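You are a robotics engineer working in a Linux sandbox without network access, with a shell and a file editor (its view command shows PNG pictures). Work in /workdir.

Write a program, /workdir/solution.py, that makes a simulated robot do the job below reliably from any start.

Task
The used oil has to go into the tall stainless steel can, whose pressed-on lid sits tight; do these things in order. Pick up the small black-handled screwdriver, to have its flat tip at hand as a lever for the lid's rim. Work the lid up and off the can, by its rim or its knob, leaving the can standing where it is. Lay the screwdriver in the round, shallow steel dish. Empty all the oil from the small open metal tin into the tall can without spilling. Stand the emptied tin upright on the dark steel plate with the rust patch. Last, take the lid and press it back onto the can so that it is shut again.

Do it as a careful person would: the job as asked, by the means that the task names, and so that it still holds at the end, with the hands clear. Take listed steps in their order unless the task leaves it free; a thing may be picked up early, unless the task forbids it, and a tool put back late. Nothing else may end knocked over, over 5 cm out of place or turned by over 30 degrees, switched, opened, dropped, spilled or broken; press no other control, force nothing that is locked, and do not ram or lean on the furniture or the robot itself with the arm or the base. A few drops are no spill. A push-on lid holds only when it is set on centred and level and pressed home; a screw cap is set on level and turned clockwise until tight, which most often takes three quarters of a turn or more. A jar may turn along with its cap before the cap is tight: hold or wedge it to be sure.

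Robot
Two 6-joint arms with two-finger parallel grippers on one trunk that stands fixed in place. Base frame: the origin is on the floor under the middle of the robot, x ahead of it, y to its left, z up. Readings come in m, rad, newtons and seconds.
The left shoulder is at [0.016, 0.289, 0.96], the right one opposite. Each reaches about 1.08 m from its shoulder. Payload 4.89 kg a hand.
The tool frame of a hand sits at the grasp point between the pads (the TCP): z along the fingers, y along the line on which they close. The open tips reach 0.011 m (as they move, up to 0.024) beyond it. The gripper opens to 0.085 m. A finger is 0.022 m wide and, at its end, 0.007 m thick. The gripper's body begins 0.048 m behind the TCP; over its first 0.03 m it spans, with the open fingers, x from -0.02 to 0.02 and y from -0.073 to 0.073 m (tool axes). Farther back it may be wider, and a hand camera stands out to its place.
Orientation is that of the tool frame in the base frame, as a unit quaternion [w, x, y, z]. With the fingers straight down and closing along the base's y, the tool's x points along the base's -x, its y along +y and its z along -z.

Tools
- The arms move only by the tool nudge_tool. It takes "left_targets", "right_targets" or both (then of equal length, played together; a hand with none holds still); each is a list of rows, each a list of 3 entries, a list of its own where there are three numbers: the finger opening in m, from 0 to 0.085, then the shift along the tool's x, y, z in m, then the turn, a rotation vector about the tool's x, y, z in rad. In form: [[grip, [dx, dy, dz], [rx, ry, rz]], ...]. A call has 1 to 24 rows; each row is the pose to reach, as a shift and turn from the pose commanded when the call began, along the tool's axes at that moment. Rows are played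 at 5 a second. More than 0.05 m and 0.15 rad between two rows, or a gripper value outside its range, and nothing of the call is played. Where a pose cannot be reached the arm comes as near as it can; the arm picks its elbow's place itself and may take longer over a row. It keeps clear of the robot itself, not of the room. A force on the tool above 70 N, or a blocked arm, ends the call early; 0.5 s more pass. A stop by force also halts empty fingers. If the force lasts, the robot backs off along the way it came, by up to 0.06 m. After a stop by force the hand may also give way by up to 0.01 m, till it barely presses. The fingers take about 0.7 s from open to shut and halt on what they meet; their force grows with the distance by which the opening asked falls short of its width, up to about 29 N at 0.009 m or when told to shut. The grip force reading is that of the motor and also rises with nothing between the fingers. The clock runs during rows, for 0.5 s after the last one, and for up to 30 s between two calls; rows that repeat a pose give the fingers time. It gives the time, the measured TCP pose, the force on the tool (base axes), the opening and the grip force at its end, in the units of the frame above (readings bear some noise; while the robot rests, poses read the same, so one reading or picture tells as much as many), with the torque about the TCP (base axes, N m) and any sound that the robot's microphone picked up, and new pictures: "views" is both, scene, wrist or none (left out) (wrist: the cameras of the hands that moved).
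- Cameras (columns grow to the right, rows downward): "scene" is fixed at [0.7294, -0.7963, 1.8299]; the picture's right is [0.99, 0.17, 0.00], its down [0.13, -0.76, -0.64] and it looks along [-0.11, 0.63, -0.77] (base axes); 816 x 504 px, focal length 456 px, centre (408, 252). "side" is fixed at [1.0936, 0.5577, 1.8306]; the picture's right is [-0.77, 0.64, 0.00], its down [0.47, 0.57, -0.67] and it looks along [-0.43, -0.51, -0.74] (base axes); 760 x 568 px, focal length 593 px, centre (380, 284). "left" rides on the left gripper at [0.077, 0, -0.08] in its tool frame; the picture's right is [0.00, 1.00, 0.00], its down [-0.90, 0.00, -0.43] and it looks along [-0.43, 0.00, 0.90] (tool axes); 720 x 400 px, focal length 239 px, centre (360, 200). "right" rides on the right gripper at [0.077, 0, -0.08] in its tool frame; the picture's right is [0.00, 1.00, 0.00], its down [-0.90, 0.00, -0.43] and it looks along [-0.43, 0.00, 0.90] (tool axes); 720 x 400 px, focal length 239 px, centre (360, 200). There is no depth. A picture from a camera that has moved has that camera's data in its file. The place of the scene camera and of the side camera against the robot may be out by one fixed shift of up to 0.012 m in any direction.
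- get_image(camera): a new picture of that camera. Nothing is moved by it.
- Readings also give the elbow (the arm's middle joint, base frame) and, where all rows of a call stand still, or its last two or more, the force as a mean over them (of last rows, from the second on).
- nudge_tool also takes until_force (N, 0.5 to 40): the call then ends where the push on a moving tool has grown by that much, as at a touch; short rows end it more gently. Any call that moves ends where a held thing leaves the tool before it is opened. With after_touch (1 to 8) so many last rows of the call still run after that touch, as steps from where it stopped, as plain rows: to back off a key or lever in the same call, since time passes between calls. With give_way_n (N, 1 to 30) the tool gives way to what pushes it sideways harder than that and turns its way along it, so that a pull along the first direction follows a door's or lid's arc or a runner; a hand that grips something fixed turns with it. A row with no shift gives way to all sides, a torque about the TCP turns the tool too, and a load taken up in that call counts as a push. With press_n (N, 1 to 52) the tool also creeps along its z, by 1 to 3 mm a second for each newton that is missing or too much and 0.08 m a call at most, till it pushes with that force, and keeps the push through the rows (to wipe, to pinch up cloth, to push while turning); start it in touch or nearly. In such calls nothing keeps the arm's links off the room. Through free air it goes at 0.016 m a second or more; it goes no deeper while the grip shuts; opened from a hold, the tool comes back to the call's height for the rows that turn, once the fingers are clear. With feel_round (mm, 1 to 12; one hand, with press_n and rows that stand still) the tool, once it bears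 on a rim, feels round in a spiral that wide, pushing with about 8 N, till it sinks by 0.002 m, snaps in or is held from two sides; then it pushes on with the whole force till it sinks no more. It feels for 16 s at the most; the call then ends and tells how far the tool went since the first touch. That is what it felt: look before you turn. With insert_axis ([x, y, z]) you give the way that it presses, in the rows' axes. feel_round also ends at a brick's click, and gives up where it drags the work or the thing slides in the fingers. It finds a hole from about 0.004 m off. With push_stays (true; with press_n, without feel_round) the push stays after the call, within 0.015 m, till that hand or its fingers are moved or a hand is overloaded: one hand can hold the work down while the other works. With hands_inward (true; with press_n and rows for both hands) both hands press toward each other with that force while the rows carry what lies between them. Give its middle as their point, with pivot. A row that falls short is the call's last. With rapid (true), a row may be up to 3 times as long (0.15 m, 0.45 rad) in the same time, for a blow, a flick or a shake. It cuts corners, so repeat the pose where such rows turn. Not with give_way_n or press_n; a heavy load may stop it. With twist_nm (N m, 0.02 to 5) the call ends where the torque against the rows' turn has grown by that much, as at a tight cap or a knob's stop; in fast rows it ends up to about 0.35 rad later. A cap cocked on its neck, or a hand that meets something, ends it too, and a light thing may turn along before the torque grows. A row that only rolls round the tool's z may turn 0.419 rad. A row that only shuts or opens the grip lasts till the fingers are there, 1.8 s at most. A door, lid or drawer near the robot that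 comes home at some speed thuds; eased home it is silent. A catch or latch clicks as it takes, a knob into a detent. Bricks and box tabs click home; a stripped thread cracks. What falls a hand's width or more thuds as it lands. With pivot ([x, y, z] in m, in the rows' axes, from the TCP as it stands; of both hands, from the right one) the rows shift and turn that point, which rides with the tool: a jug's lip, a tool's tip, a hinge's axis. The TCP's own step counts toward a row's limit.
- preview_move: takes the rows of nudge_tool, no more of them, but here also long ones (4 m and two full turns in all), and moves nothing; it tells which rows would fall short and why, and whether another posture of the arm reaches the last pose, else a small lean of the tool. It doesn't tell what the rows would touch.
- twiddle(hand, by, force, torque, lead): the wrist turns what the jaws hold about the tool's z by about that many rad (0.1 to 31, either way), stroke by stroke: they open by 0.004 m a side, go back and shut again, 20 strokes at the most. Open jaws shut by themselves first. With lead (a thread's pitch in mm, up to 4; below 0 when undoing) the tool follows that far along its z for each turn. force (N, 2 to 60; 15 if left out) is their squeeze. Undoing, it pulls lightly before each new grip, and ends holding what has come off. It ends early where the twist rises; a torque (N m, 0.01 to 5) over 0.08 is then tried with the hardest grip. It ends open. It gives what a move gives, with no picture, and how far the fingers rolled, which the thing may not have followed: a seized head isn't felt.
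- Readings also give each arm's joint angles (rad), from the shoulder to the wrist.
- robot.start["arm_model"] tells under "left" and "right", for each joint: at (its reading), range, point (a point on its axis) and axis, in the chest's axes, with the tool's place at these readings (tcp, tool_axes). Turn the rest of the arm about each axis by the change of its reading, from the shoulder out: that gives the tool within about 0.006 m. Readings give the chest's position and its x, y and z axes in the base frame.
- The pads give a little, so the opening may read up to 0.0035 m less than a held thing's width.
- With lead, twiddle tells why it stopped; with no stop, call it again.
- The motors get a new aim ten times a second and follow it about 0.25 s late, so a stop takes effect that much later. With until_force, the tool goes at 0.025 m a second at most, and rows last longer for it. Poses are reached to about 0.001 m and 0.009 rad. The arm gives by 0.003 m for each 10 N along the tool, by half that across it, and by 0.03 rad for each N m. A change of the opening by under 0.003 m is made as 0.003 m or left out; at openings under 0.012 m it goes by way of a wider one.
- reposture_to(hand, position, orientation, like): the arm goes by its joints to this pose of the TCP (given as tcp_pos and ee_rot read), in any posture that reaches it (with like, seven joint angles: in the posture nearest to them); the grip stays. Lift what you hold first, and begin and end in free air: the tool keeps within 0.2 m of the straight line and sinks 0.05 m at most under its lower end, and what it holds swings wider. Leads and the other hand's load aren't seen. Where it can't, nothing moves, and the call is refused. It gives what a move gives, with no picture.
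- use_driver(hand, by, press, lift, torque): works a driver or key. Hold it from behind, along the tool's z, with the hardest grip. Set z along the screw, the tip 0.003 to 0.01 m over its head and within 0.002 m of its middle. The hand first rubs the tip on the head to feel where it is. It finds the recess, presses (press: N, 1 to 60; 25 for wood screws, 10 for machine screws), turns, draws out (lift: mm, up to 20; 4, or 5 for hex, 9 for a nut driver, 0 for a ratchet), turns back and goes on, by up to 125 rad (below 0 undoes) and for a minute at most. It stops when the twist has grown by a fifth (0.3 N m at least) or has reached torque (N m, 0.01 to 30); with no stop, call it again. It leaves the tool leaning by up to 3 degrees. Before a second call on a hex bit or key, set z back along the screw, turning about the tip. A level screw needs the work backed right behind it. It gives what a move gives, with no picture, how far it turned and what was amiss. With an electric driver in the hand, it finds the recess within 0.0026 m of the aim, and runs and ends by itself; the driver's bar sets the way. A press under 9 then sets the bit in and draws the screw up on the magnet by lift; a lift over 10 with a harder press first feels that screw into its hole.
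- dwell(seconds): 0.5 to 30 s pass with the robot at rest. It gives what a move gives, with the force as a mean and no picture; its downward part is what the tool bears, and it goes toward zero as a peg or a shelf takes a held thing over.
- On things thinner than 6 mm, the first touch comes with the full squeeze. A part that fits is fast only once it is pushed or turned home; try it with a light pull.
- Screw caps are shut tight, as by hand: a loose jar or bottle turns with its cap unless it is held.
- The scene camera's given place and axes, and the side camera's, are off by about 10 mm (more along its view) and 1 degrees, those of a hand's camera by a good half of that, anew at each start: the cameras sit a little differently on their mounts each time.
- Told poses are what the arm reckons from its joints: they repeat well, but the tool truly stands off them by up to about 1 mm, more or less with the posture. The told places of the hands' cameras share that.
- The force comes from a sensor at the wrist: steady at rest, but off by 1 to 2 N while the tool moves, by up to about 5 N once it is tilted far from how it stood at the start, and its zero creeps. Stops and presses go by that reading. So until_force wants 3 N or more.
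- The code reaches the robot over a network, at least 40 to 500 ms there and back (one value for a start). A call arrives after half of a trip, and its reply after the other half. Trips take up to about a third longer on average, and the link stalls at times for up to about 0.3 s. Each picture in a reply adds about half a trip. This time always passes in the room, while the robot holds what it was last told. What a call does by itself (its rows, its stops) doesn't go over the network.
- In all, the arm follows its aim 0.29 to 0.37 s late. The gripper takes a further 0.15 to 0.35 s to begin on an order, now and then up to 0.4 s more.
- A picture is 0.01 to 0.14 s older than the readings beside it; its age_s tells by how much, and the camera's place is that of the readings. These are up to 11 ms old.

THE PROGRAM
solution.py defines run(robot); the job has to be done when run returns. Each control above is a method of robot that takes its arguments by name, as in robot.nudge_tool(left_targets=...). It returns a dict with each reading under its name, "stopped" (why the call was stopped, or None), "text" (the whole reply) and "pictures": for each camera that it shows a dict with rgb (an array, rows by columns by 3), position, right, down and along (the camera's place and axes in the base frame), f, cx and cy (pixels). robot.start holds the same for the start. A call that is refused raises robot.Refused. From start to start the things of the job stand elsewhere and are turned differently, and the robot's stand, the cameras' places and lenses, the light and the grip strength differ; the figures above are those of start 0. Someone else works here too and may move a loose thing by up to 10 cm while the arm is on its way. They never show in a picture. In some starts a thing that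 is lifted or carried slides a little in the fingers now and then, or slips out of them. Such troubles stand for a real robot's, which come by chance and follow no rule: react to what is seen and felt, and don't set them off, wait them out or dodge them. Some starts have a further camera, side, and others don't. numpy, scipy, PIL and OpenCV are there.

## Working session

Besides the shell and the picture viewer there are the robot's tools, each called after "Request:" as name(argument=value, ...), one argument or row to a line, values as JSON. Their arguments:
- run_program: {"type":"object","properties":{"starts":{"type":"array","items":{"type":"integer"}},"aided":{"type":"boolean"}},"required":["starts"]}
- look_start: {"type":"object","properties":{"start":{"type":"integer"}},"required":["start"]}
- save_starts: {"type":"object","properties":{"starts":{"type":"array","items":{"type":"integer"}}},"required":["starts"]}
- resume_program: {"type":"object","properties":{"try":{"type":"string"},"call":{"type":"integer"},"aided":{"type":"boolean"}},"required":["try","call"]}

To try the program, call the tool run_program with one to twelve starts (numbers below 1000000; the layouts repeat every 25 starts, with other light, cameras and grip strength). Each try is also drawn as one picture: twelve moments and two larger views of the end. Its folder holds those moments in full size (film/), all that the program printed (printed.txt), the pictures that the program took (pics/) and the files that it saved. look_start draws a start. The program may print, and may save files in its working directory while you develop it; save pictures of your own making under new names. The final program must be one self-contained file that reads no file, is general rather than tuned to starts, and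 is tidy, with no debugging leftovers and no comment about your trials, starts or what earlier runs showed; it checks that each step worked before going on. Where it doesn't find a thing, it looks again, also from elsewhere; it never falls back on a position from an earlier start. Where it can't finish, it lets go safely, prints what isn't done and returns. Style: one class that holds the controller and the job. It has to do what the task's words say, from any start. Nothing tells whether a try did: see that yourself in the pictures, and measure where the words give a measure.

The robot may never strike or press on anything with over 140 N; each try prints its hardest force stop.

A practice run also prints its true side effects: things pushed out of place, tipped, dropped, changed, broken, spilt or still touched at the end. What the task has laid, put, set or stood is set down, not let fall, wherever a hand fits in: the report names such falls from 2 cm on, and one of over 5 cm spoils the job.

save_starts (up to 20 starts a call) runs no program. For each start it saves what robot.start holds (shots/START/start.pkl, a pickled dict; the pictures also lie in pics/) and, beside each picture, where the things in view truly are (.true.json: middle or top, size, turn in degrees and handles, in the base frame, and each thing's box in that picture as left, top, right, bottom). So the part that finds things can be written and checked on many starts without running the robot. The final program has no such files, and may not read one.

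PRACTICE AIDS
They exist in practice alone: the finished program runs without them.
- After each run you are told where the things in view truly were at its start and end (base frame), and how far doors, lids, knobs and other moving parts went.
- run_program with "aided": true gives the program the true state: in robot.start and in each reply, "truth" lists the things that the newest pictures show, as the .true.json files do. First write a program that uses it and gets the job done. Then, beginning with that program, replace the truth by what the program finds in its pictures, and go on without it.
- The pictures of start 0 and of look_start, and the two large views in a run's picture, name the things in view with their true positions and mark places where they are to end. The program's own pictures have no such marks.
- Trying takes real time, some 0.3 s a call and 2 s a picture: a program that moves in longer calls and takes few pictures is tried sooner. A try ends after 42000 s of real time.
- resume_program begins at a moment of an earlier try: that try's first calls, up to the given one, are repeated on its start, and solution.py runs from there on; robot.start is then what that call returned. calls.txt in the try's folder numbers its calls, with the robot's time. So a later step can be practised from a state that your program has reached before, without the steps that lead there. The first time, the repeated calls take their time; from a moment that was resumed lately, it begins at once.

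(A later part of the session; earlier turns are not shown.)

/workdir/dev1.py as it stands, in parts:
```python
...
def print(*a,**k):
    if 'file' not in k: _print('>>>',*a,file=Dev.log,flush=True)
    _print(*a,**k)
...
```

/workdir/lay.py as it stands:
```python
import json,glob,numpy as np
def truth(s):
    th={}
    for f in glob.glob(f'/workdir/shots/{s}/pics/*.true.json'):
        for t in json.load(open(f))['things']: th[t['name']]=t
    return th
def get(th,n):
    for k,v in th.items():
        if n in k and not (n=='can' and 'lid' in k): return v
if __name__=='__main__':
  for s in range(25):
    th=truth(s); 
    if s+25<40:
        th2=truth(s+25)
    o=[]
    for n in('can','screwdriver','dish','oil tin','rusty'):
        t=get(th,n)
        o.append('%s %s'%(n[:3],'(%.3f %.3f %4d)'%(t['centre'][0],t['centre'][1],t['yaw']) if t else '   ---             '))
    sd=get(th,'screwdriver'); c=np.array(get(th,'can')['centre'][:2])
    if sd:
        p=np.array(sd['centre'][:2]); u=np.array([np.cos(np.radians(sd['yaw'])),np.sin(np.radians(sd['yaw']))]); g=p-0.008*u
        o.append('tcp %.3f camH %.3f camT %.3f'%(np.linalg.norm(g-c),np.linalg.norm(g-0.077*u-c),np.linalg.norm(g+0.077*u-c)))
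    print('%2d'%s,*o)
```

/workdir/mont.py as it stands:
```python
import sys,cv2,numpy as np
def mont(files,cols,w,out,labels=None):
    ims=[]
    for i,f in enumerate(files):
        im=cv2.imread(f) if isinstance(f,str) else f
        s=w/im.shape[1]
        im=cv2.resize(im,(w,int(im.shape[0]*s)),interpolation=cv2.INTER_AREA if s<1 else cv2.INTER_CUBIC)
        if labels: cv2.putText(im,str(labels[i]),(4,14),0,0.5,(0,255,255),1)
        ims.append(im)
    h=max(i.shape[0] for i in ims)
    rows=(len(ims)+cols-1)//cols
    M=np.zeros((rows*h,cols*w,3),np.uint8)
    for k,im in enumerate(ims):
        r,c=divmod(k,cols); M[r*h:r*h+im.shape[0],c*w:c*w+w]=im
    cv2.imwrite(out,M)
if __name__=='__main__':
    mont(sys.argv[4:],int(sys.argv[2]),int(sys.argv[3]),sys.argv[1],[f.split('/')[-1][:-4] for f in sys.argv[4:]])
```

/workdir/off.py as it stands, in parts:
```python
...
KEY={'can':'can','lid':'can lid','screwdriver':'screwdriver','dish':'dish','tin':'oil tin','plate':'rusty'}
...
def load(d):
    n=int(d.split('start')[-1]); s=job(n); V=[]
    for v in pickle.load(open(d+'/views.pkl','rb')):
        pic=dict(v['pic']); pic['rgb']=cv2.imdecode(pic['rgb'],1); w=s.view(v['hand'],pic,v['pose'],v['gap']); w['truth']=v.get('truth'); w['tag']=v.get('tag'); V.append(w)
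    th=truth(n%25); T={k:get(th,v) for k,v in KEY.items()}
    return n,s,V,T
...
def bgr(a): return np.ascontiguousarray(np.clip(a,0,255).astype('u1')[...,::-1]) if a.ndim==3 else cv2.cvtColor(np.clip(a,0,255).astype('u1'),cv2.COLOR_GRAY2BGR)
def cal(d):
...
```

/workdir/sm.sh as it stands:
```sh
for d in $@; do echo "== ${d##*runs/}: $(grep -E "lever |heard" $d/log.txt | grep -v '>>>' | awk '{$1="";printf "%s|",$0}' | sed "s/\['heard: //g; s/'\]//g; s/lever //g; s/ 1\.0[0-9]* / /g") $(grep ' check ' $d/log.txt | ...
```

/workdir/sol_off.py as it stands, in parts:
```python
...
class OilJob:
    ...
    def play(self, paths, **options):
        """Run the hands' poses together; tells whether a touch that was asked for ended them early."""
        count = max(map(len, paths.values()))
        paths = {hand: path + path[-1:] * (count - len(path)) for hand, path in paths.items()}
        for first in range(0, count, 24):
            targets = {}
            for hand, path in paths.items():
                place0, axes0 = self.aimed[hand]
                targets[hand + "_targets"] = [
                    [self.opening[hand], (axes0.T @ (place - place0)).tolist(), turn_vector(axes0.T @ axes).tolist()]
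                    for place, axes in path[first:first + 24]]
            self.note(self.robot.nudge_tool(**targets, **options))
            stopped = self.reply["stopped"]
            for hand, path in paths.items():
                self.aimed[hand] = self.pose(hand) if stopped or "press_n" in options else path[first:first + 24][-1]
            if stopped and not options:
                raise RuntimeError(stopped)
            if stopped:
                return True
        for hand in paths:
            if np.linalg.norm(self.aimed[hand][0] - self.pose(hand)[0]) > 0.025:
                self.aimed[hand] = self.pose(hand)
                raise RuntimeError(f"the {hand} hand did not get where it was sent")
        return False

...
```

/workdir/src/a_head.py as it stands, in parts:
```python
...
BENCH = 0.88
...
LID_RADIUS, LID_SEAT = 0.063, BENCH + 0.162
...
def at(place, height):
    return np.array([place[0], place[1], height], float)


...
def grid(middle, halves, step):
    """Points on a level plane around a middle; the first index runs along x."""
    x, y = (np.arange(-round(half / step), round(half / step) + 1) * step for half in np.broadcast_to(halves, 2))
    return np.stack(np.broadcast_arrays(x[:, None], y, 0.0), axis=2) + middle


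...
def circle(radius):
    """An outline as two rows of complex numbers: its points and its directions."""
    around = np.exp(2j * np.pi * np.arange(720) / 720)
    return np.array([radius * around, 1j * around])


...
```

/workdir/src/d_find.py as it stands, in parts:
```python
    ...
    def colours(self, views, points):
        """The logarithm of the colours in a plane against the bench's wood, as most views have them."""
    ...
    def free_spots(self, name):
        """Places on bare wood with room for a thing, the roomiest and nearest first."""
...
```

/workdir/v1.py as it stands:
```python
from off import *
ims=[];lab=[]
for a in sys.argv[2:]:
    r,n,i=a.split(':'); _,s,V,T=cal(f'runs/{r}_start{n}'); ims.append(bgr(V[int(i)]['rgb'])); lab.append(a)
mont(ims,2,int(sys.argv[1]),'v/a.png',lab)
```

```bash
cd /workdir && bash sm.sh runs/039*
```

```text
== 039_start11:  120 1| pop| snap| lid 0.20/0.05 dish 0.67/0.17 tin 0.66/0.26 can 0.66/0.44 plate 0.18/0.11 lid 0.28/0.08  345.4s
== 039_start19:  120 1| pop| snap| 120 2| pop| snap| lid 0.21/0.10 dish 0.55/0.18 tin 0.63/0.28 can 0.67/0.39 plate 0.22/0.18 lid 0.32/0.08  347.9s
== 039_start20:  120 1| pop| thud| snap| lid 0.22/0.08 dish 0.51/0.18 tin 0.61/0.22 can 0.65/0.38 tin 0.64/0.29 plate 0.20/0.09 lid 0.25/0.09  443.3s
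>>> Trouble with picking up the screwdriver: the fingers missed the screwdriver.
300.0     STOP stopped in row 21 (left hand): the held thing left the tool; the commanded pose is now the measured one
>>> Trouble with standing the tin on the plate: the tin slipped out of the left hand.
== 039_start21:  120 1| pop| lid 0.22/0.10 dish 0.68/0.16 tin 0.64/0.24 can 0.60/0.34  430.3s
>>> Trouble with picking up the screwdriver: the fingers missed the screwdriver.
>>> Trouble with standing the tin on the plate: the tin did not come to rest where it should.
>>> Trouble with standing the tin on the plate: the tin did not come to rest where it should.
>>> Trouble with standing the tin on the plate: the tin did not come to rest where it should.
>>> Trouble with standing the tin on the plate: the tin did not come to rest where it should.
>>> Trouble with standing the tin on the plate: the tin did not come to rest where it should.
426.8     STOP stopped in row 8 (left hand): the held thing left the tool; the commanded pose is now the measured one
>>> The left hand is not clear: the tin slipped out of the left hand.
>>> Not done: standing the tin on the plate, shutting the can.
== 039_start22:   184.1s
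>>> Trouble with picking up the screwdriver: the fingers missed the screwdriver.
>>> Trouble with taking the lid off: there is no safe way to look at the lid.
>>> Trouble with taking the lid off: there is no safe way to look at the lid.
>>> Trouble with taking the lid off: there is no safe way to look at the lid.
>>> Trouble with taking the lid off: there is no safe way to look at the lid.
>>> Trouble with taking the lid off: there is no safe way to look at the lid.
>>> Not done: taking the lid off, laying the screwdriver in the dish, pouring the oil, standing the tin on the plate, shutting the
== 039_start23:  120 1| pop| snap| lid 0.26/0.09 dish 0.50/0.15 tin 0.71/0.27 can 0.63/0.44 plate 0.31/0.17 lid 0.28/0.06  337.4s
== 039_start3:  120 1| pop| snap| lid 0.21/0.08 dish 0.54/0.21 tin 0.70/0.31 can 0.64/0.43 plate 0.29/0.15 lid 0.30/0.07  305.7s
== 039_start5:  120 1| pop| lid 0.22/0.07  173.4s
>>> Trouble with taking the lid off: the lid did not come to rest where it should.
>>> Trouble with taking the lid off: there is no safe way to put the lid down.
>>> Trouble with taking the lid off: there is no safe way to put the lid down.
>>> Trouble with taking the lid off: there is no safe way to put the lid down.
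>>> Trouble with taking the lid off: there is no safe way to put the lid down.
>>> The left hand is not clear: there is no safe way to put the lid down.
>>> The right hand is not clear: the screwdriver did not come to rest where it should.
>>> Not done: taking the lid off, laying the screwdriver in the dish, pouring the oil, standing the tin on the plate, shutting the
```

```bash
cd /workdir && grep -v " r u " runs/039_start21/log.txt | sed -n '6,40p' | cut -c1-150; echo; awk '$2>215 && $2<300' runs/039_start21/calls.txt | tr '\n' ';' | sed 's/ s / /g; s/nudge_tool/n/g'; ls runs/039_start21/film
```

```text
54.0 see 10 screwdriver [ 0.7448 -0.1101  0.88  ] 168.0 score 0.60 err [-1.4  0.3] 0
62.0     Fz right 0.5
>>> Trouble with picking up the screwdriver: the fingers missed the screwdriver.
90.7 see 11 screwdriver [ 0.733  -0.1982  0.88  ] 177.0 score 0.55 err [-2.4 -1.1] 1
104.1 see 12 screwdriver [ 0.7366 -0.1975  0.88  ] 176.0 score 0.65 err [ 1.1 -0.3] 0
112.1     Fz right 0.8
113.9 took screwdriver [ 0.728  -0.1969  0.9052] 0.0128 F0 0.8
126.7 see 13 lid [0.8117 0.1153 1.042 ] 0.0 score 0.43 err [1.7 0.3] 
136.7 lever 120 1.0418 1
142.0     ['heard: pop']
166.2 see 14 lid [0.8167 0.1139 1.042 ] 0.0 score 0.37 err [ 1.7 -0.1] 
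169.8 check 15 lid 0.22 off 0.10 0.05
175.2     Fz left -0.1
177.2 took lid [0.8087 0.1168 1.0941] 0.0228 F0 -0.1
180.1     Fz left -2.0
195.6 let go lid [ 0.84 -0.2   0.88] dz -1.2 [-1.2 -0.7  0.9]
210.4 see 16 dish [ 0.8189 -0.4521  0.88  ] 0.0 score 0.53 err [ 1.9 -0.1] 
219.5 let go screwdriver [ 0.8269 -0.4525  0.8935] dz 1.5 [-0.5  0.1  2.3]
229.5 check 17 dish 0.68 off 0.16 0.05
229.5 see 17 screwdriver [ 0.8344 -0.4516  0.8935] 177.0 score 0.45 err [3.9 0.3] 0
243.5 see 18 tin [0.7168 0.2415 0.88  ] 0.0 score 0.46 err [1.8 0.5] 
247.4 check 19 tin 0.64 off 0.24 0.09
252.7     Fz left 0.2
255.4 took tin [0.7163 0.2411 0.9035] 0.0648 F0 0.2
262.4 see 20 can [0.816  0.1149 0.88  ] 0.0 score 0.87 err [ 1.  -0.1] 
268.6 check 21 can 0.60 off 0.34 0.14
302.3 oil 0.0
316.2 see 23 plate [0.8435 0.3682 0.88  ] 109.0 score 0.50 err [0.5 0.2] 
>>> Trouble with standing the tin on the plate: the tin did not come to rest where it should.
340.1 see 24 plate [0.8437 0.3681 0.88  ] 109.0 score 0.49 err [0.7 0.1] 
>>> Trouble with standing the tin on the plate: the tin did not come to rest where it should.
364.1 see 25 plate [0.8435 0.3681 0.88  ] 109.0 score 0.51 err [0.5 0.1] 
>>> Trouble with standing the tin on the plate: the tin did not come to rest where it should.
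388.2 see 26 plate [0.8436 0.3682 0.88  ] 109.0 score 0.50 err [0.6 0.2] 
>>> Trouble with standing the tin on the plate: the tin did not come to rest where it should.

92 217.0 n;93 219.5 n;94 221.2 n;95 223.1 n;96 224.8 n;97 228.2 n;98 229.5 dwell;99 229.9 get_image;100 236.2 n;101 242.1 n;102 243.5 dwell;103 243.8 get_image;104 246.0 n;105 247.4 dwell;106 247.8 get_image;107 251.3 n;108 252.7 dwell;109 255.4 n;110 261.0 n;111 262.4 dwell;112 262.8 get_image;113 267.2 n;114 268.6 dwell;115 269.1 get_image;116 275.3 n;117 281.1 n;118 286.9 n;119 288.7 n;120 293.6 dwell;121 299.4 n;00_0s.png
01_18s.png
02_58s.png
03_77s.png
04_104s.png
05_139s.png
06_170s.png
07_217s.png
08_255s.png
09_302s.png
10_384s.png
11_430s.png
```

View /workdir/runs/039_start21/film.png

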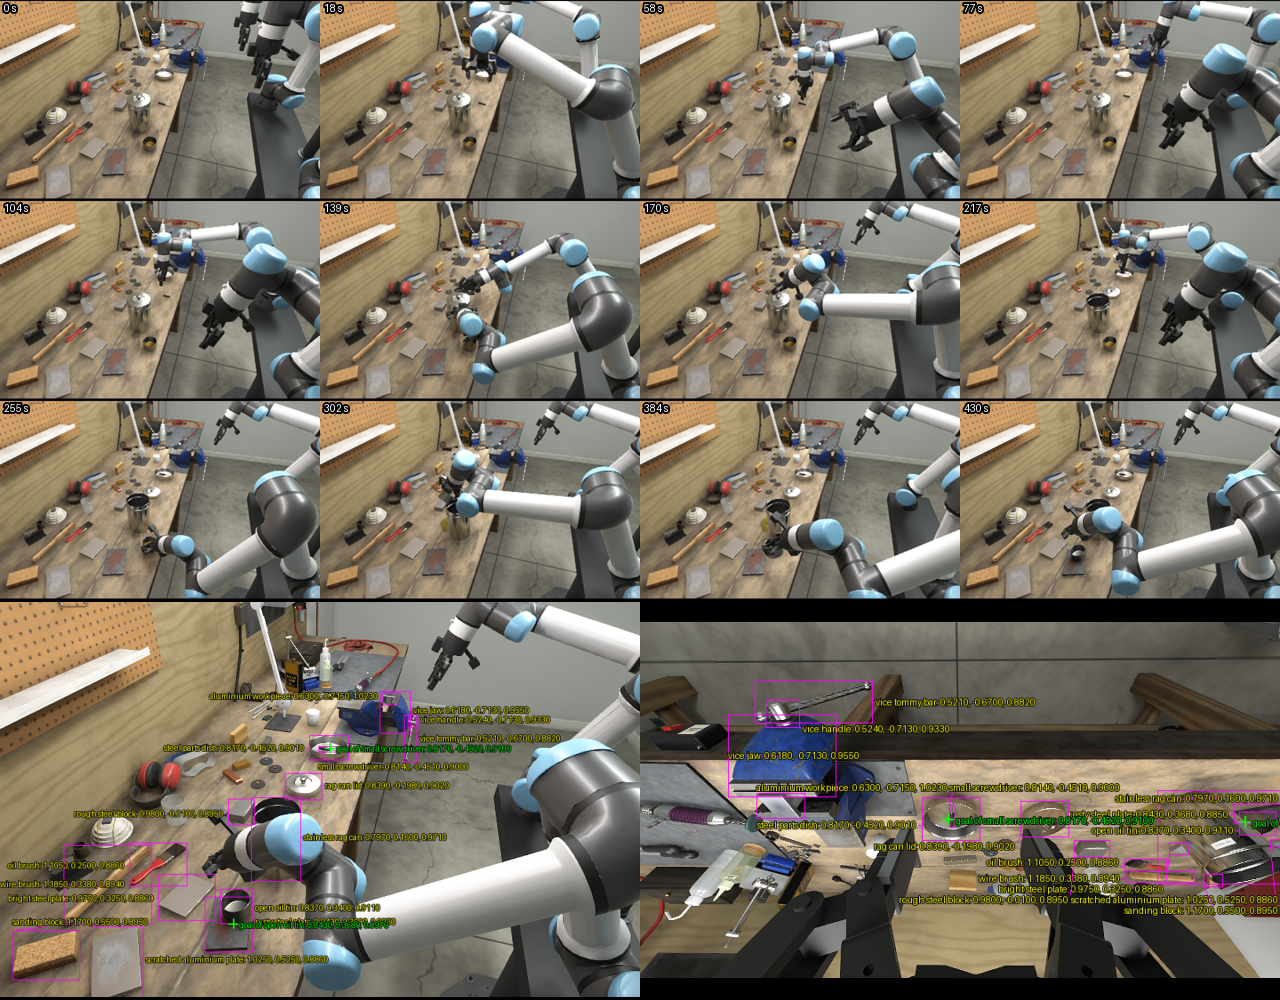

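```bash
cd /workdir && python3 v1.py 640 039:21:20 039:21:21 039:21:22 039:21:23 039:23:20 039:23:21 && python3 - <<'E'
from off import *
for d,r in (('runs/039_start21',range(19,27)),('runs/039_start23',range(17,23))):
    n,s,V,T=load(d)
    for i in r:
        v=V[i]; t=v['truth']; p,R=v['tool']; print(i,v['tag'] and v['tag'][0],'gap %.4f'%v['gap'],'tin in tool',((np.array(t['tin']['centre'])-p)@R*1e3).round(),'tilt',t['tin']['tilt'],'can',t['can']['centre'],t['can']['tilt'],'tcp',p.round(3))
E
```

```text
19 None gap 0.0852 tin in tool [-45.   2.  36.] tilt 0 can [0.815, 0.115, 0.971] 0 tcp [0.717 0.242 0.959]
20 can gap 0.0644 tin in tool [-27.   0.  23.] tilt 0 can [0.815, 0.115, 0.971] 0 tcp [0.708 0.207 1.149]
21 None gap 0.0644 tin in tool [-27.   0.  18.] tilt 12 can [0.812, 0.117, 0.973] 2 tcp [0.792 0.137 1.112]
22 None gap 0.0644 tin in tool [-27.  -0.  17.] tilt 52 can [0.797, 0.161, 0.971] 0 tcp [0.843 0.14  1.121]
23 plate gap 0.0644 tin in tool [-27.   0.  17.] tilt 15 can [0.797, 0.16, 0.971] 0 tcp [0.717 0.423 0.978]
24 plate gap 0.0644 tin in tool [-27.   0.  17.] tilt 13 can [0.797, 0.16, 0.971] 0 tcp [0.718 0.425 0.98 ]
25 plate gap 0.0644 tin in tool [-27.  -0.  18.] tilt 13 can [0.797, 0.16, 0.971] 0 tcp [0.717 0.424 0.979]
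26 plate gap 0.0644 tin in tool [-29.  -0.  22.] tilt 6 can [0.797, 0.16, 0.971] 0 tcp [0.718 0.424 0.98 ]
17 None gap 0.0853 tin in tool [-44.   2.  38.] tilt 0 can [0.793, -0.006, 0.971] 0 tcp [0.643 0.069 0.959]
18 can gap 0.0644 tin in tool [-2.  0.  3.] tilt 0 can [0.793, -0.006, 0.971] 0 tcp [0.702 0.103 1.15 ]
19 None gap 0.0644 tin in tool [-2.  1.  3.] tilt 0 can [0.793, -0.006, 0.971] 0 tcp [0.773 0.02  1.108]
20 None gap 0.0644 tin in tool [-2. -0.  3.] tilt 42 can [0.793, -0.006, 0.971] 0 tcp [0.824 0.016 1.123]
21 plate gap 0.0644 tin in tool [-2. -0.  3.] tilt 0 can [0.793, -0.006, 0.971] 0 tcp [0.617 0.388 0.98 ]
22 tin gap 0.0853 tin in tool [ 25.   1. 135.] tilt 0 can [0.793, -0.006, 0.971] 0 tcp [0.677 0.354 1.03 ]
```

View /workdir/v/a.png

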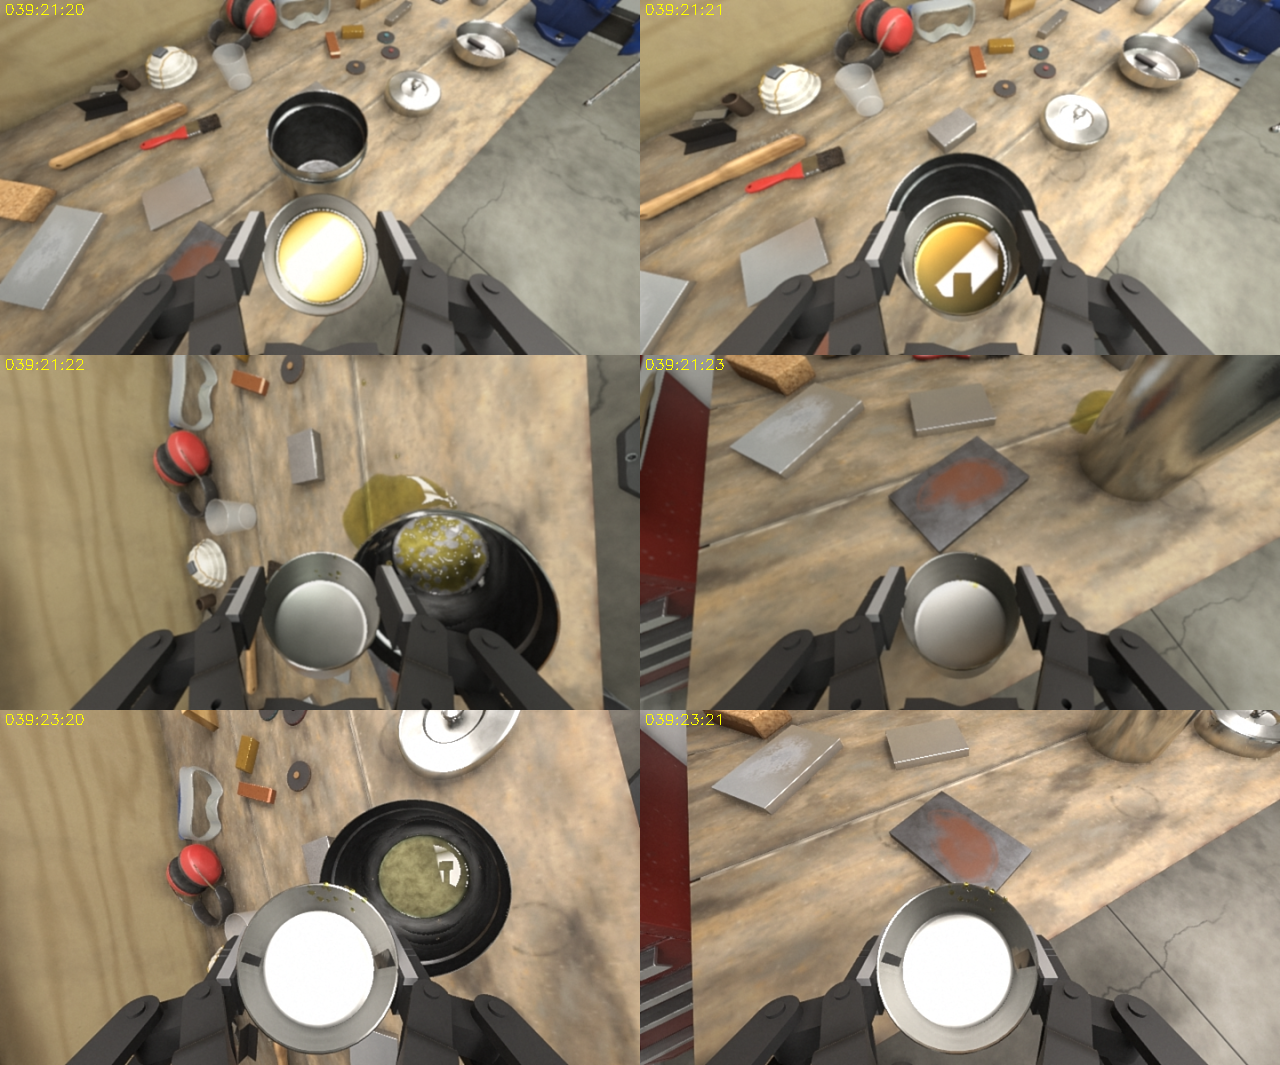

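```bash
cd /workdir && grep -v " r u " runs/039_start5/log.txt | sed -n '1,18p' | cut -c1-150; grep -v " r u " runs/039_start22/log.txt | sed -n '1,14p' | cut -c1-150; grep -A10 "lever 120 .* 1$" runs/039_start19/log.txt | cut -d' ' -f2- | sed 's/  */ /g' | cut -c1-115
cat > bare.py <<'E'
from off import *
ims=[];lab=[]
for a in sys.argv[1:]:
    r,n=a.split(':'); _,s,V,T=cal(f'runs/{r}_start{n}'); pts,room=s.bare
    s.places={k:at(T[k]['centre'],BENCH) for k in ('can','dish','tin','plate')}; s.places['lid']=at(s.places['can'],LID_SEAT); s.held['left']='lid'
    P=grid([0.76,0,BENCH+0.004],(0.3,0.7),0.002); c,seen=s.colours(V[:10],P); im=bgr(np.exp(c)*np.array([170,140,110]))
    m=cv2.resize((room>0).astype('u1'),im.shape[1::-1],interpolation=cv2.INTER_NEAREST); im[(m>0)&(cv2.erode(m,np.ones((3,3)))==0)]=(0,255,0)
    sp=s.free_spots('lid')
    for k,q in enumerate(sp): cv2.circle(im,(int((q[1]+0.7)/0.002),int((q[0]-0.46)/0.002)),3 if k else 31,(0,0,255),1)
    ims.append(np.ascontiguousarray(im[::-1,::-1])); lab.append(a+' %d'%len(sp))
mont(ims,2,700,'v/a.png',lab)
E
python3 bare.py 039:5 039:22
```

```text
33.4 see 9 lid [ 0.6494 -0.0919  1.042 ] 0.0 score 0.41 err [0.4 0.1] 
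33.4 see 9 tin [0.6731 0.1328 0.88  ] 0.0 score 0.65 err [-0.9 -0.2] 
33.4 see 9 dish [ 0.6867 -0.2802  0.88  ] 0.0 score 0.58 err [ 0.7 -0.2] 
33.4 see 9 plate [0.6227 0.4116 0.88  ] 42.0 score 0.43 err [-1.3 -1.4] 
33.4 see 9 screwdriver [ 0.5762 -0.2729  0.88  ] 275.0 score 0.57 err [-0.4 -0.3] 0
58.3 see 10 screwdriver [ 0.5756 -0.2738  0.88  ] 274.0 score 0.54 err [-0.9 -1.2] -1
66.0     Fz right 0.4
68.0 took screwdriver [ 0.5732 -0.2828  0.9066] 0.0127 F0 0.4
85.0 see 11 lid [ 0.6473 -0.0924  1.042 ] 0.0 score 0.41 err [-1.7 -0.4] 
94.6 lever 120 1.0413 1
99.9     ['heard: pop']
123.5 see 12 lid [ 0.6489 -0.0953  1.042 ] 0.0 score 0.43 err [-0.1 -0.3] 
126.9 check 13 lid 0.22 off 0.07 0.05
131.9     Fz left -1.6
133.8 took lid [ 0.6423 -0.089   1.0937] 0.0228 F0 -1.6
136.7     Fz left -3.0
>>> Trouble with taking the lid off: the lid did not come to rest where it should.
>>> Trouble with taking the lid off: there is no safe way to put the lid down.
31.3 see 9 lid [ 0.8167 -0.1329  1.042 ] 0.0 score 0.31 err [0.7 1.1] 
31.3 see 9 tin [0.6337 0.1013 0.88  ] 0.0 score 0.66 err [0.7 1.3] 
31.3 see 9 dish [ 0.7127 -0.4596  0.88  ] 0.0 score 0.53 err [-0.3  1.4] 
31.3 see 9 plate [0.7686 0.3388 0.88  ] 170.0 score 0.32 err [-1.4  0.8] 
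31.3 see 9 screwdriver [ 0.7107 -0.3299  0.88  ] 137.0 score 0.44 err [-0.5  0.2] -1
53.0 see 10 screwdriver [ 0.7107 -0.3302  0.88  ] 137.0 score 0.48 err [-0.6 -0.1] -1
61.1     Fz right 0.0
>>> Trouble with picking up the screwdriver: the fingers missed the screwdriver.
85.0 see 11 screwdriver [ 0.7928 -0.3089  0.88  ] 145.0 score 0.64 err [0.2 0.3] -1
91.5 see 12 screwdriver [ 0.7922 -0.3092  0.88  ] 146.0 score 0.65 err [-0.5  0. ] 0
99.6     Fz right -0.1
101.3 took screwdriver [ 0.7856 -0.3043  0.9048] 0.0129 F0 -0.1
>>> Trouble with taking the lid off: there is no safe way to look at the lid.
>>> Trouble with taking the lid off: there is no safe way to look at the lid.
lever 120 1.0409 1
r u -59.7 v 0.9 z 1035.6 e 0.0 0.0 F -0.6 0.1 -0.1 | l u 48.2 v -0.1 z 1033.5 e 0.0 0.0 F 0.7 -0.0 0.2 | gap 12.8
r u -59.5 v 0.6 z 1040.9 e 0.2 -1.4 F -0.2 -0.2 -2.4 | l u 48.3 v 0.1 z 1032.6 e 0.1 -0.9 F -0.5 -0.1 -0.1 | gap 12
r u -59.8 v -0.3 z 1041.1 e -6.7 -0.6 F -17.8 0.5 -2.9 | l u 47.6 v -0.3 z 1032.2 e 6.3 2.2 F 17.9 0.5 5.3 | gap 12
 ['heard: pop']
r u -60.1 v -0.3 z 1040.9 e -6.9 -0.9 F -17.5 0.4 -2.9 | l u 47.2 v -0.4 z 1032.2 e 6.0 2.2 F 17.6 1.3 5.5 | gap 12
r u -60.1 v -0.2 z 1041.2 e -6.7 -0.6 F -18.3 -1.0 -1.3 | l u 47.4 v -0.4 z 1032.1 e 6.1 2.1 F 17.6 1.7 5.1 | gap 1
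 ['heard: snap']
r u -59.1 v -0.1 z 1046.7 e 0.5 -0.4 F 0.5 -0.1 -3.5 | l u 48.7 v -0.3 z 1031.1 e 0.3 -0.9 F -0.2 0.4 0.6 | gap 12.
r u -59.2 v 0.5 z 1051.6 e 0.4 -0.6 F 0.5 0.1 -3.2 | l u 48.6 v -0.3 z 1031.1 e 0.2 -0.9 F -0.1 0.9 0.0 | gap 12.8
r u -58.6 v 0.1 z 1033.9 e 0.7 -0.6 F -0.5 0.3 0.4 | l u 49.0 v -0.3 z 1031.2 e 0.6 -0.8 F 1.7 0.7 0.1 | gap 12.8
```

View /workdir/v/a.png

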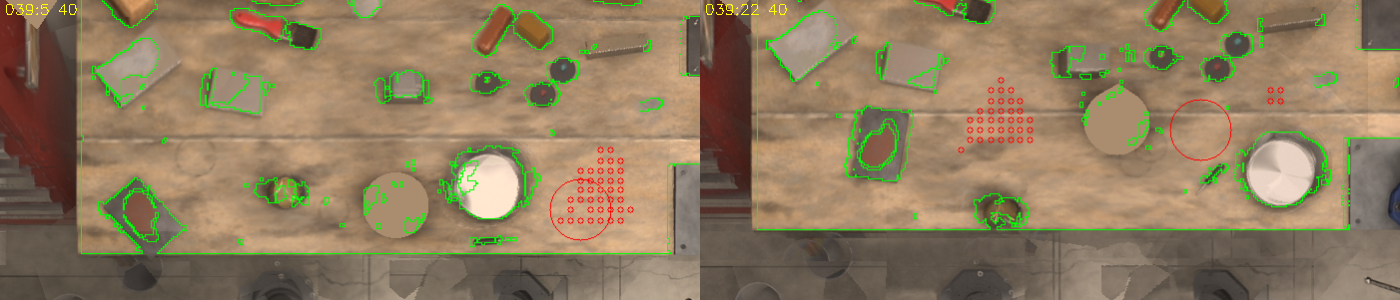

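View /workdir/runs/039_start5/film.png

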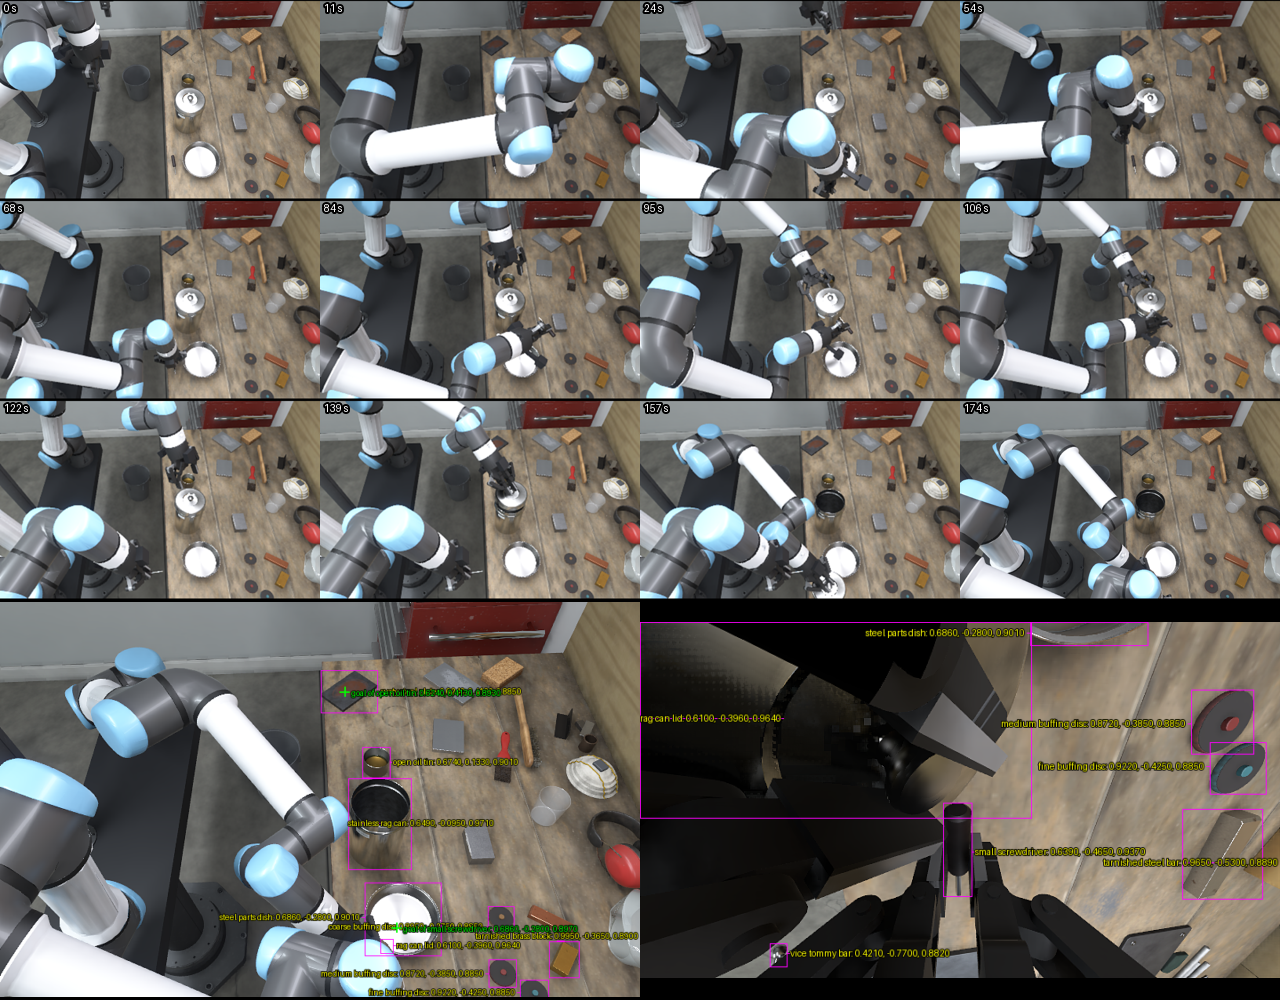

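```bash
cd /workdir && cat fake.py lay.py | cut -c1-220; python3 - <<'E'
from off import *
rows=[]
for n in range(25):
    th=truth(n); T={k:get(th,v) for k,v in KEY.items()}; vice=[t for t in th if 'workpiece' in t['name']]
    rows.append(np.r_[np.concatenate([T[k]['centre'][:2] for k in ('screwdriver','can','dish','tin','plate')]),vice[0]['centre'][:2] if vice else [np.nan]*2])
r=np.array(rows); print('drv can dish tin plate vice'); print(np.nanmin(r,0)); print(np.nanmax(r,0))
q=r[:,:10]-np.tile(r[:,10:],5); print('rel to vice'); print(np.nanmin(q,0)); print(np.nanmax(q,0)); print(sorted(set(map(tuple,r[:,10:].round(3).tolist()))))
P=r[:,:10].reshape(25,5,2); print(np.linalg.norm(P[:,:,None]-P[:,None],axis=3).min(0).round(3))
E
```

```text
"kinematic stand-in for the robot, to catch plain errors offline"
import pickle,numpy as np,sys,importlib.util
from scipy.spatial.transform import Rotation as Rot
from lay import truth
class Refused(Exception): pass
class Fake:
    Refused=Refused
    def __init__(s,n,mod):
        s.start=pickle.load(open(f'/workdir/shots/{n}/start.pkl','rb')); s.start['truth']=list(truth(n).values()); s.r=dict(s.start); s.job=mod.OilJob(s); s.q={h:s.job.home[h] for h in('left','right')}; s.p={h:s.job.pose
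    def out(s): s.calls+=1; return dict(s.r,stopped=None,text='heard: pop snap')
    def dwell(s,seconds): return s.out()
    def get_image(s,camera): return s.out()
    def nudge_tool(s,left_targets=None,right_targets=None,**k):
        for h,T in(('left',left_targets),('right',right_targets)):
            if not T: continue
            assert len(T)<=24
            p0,R0=s.p[h]; pl,Rl=p0,R0
            for g,d,w in T:
                p=p0+R0@d; R=R0@Rot.from_rotvec(w).as_matrix()
                assert np.linalg.norm(p-pl)<=0.0501,(np.linalg.norm(p-pl)); assert Rot.from_matrix(R@Rl.T).magnitude()<=0.1501,Rot.from_matrix(R@Rl.T).magnitude()
                q=s.job.inverse(h,p,R,s.q[h])
                if q is None: print('!!unreachable',h,p.round(3),s.q[h].round(2))
                else: s.q[h]=q
                pl,Rl=p,R
            s.p[h]=(p,R); x=Rot.from_matrix(R).as_quat(); s.r[h+'_tcp_pos']=p; s.r[h+'_ee_rot']=[x[3],*x[:3]]; s.r[h+'_joint angles']=np.insert(s.q[h],2,0); s.r[h+'_finger_gap']=g
        s.rows+=len(left_targets or right_targets); s.r['time_s']=round(s.rows*0.2+s.calls*0.8,1)
        return s.out()
if __name__=='__main__':
    spec=importlib.util.spec_from_file_location('sol','/workdir/solution.py'); mod=importlib.util.module_from_spec(spec); spec.loader.exec_module(mod)
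    for n in sys.argv[1:]:
        print('=====',n)
        try: mod.run(Fake(int(n),mod))
        except RuntimeError as e: print('!!',e)
import json,glob,numpy as np
def truth(s):
    th={}
    for f in glob.glob(f'/workdir/shots/{s}/pics/*.true.json'):
        for t in json.load(open(f))['things']: th[t['name']]=t
    return th
def get(th,n):
    for k,v in th.items():
        if n in k and not (n=='can' and 'lid' in k): return v
if __name__=='__main__':
  for s in range(25):
    th=truth(s); 
    if s+25<40:
        th2=truth(s+25)
    o=[]
    for n in('can','screwdriver','dish','oil tin','rusty'):
        t=get(th,n)
        o.append('%s %s'%(n[:3],'(%.3f %.3f %4d)'%(t['centre'][0],t['centre'][1],t['yaw']) if t else '   ---             '))
    sd=get(th,'screwdriver'); c=np.array(get(th,'can')['centre'][:2])
    if sd:
        p=np.array(sd['centre'][:2]); u=np.array([np.cos(np.radians(sd['yaw'])),np.sin(np.radians(sd['yaw']))]); g=p-0.008*u
        o.append('tcp %.3f camH %.3f camT %.3f'%(np.linalg.norm(g-c),np.linalg.norm(g-0.077*u-c),np.linalg.norm(g+0.077*u-c)))
    print('%2d'%s,*o)Traceback (most recent call last):
  File "<stdin>", line 4, in <module>
TypeError: string indices must be integers, not 'str'
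```

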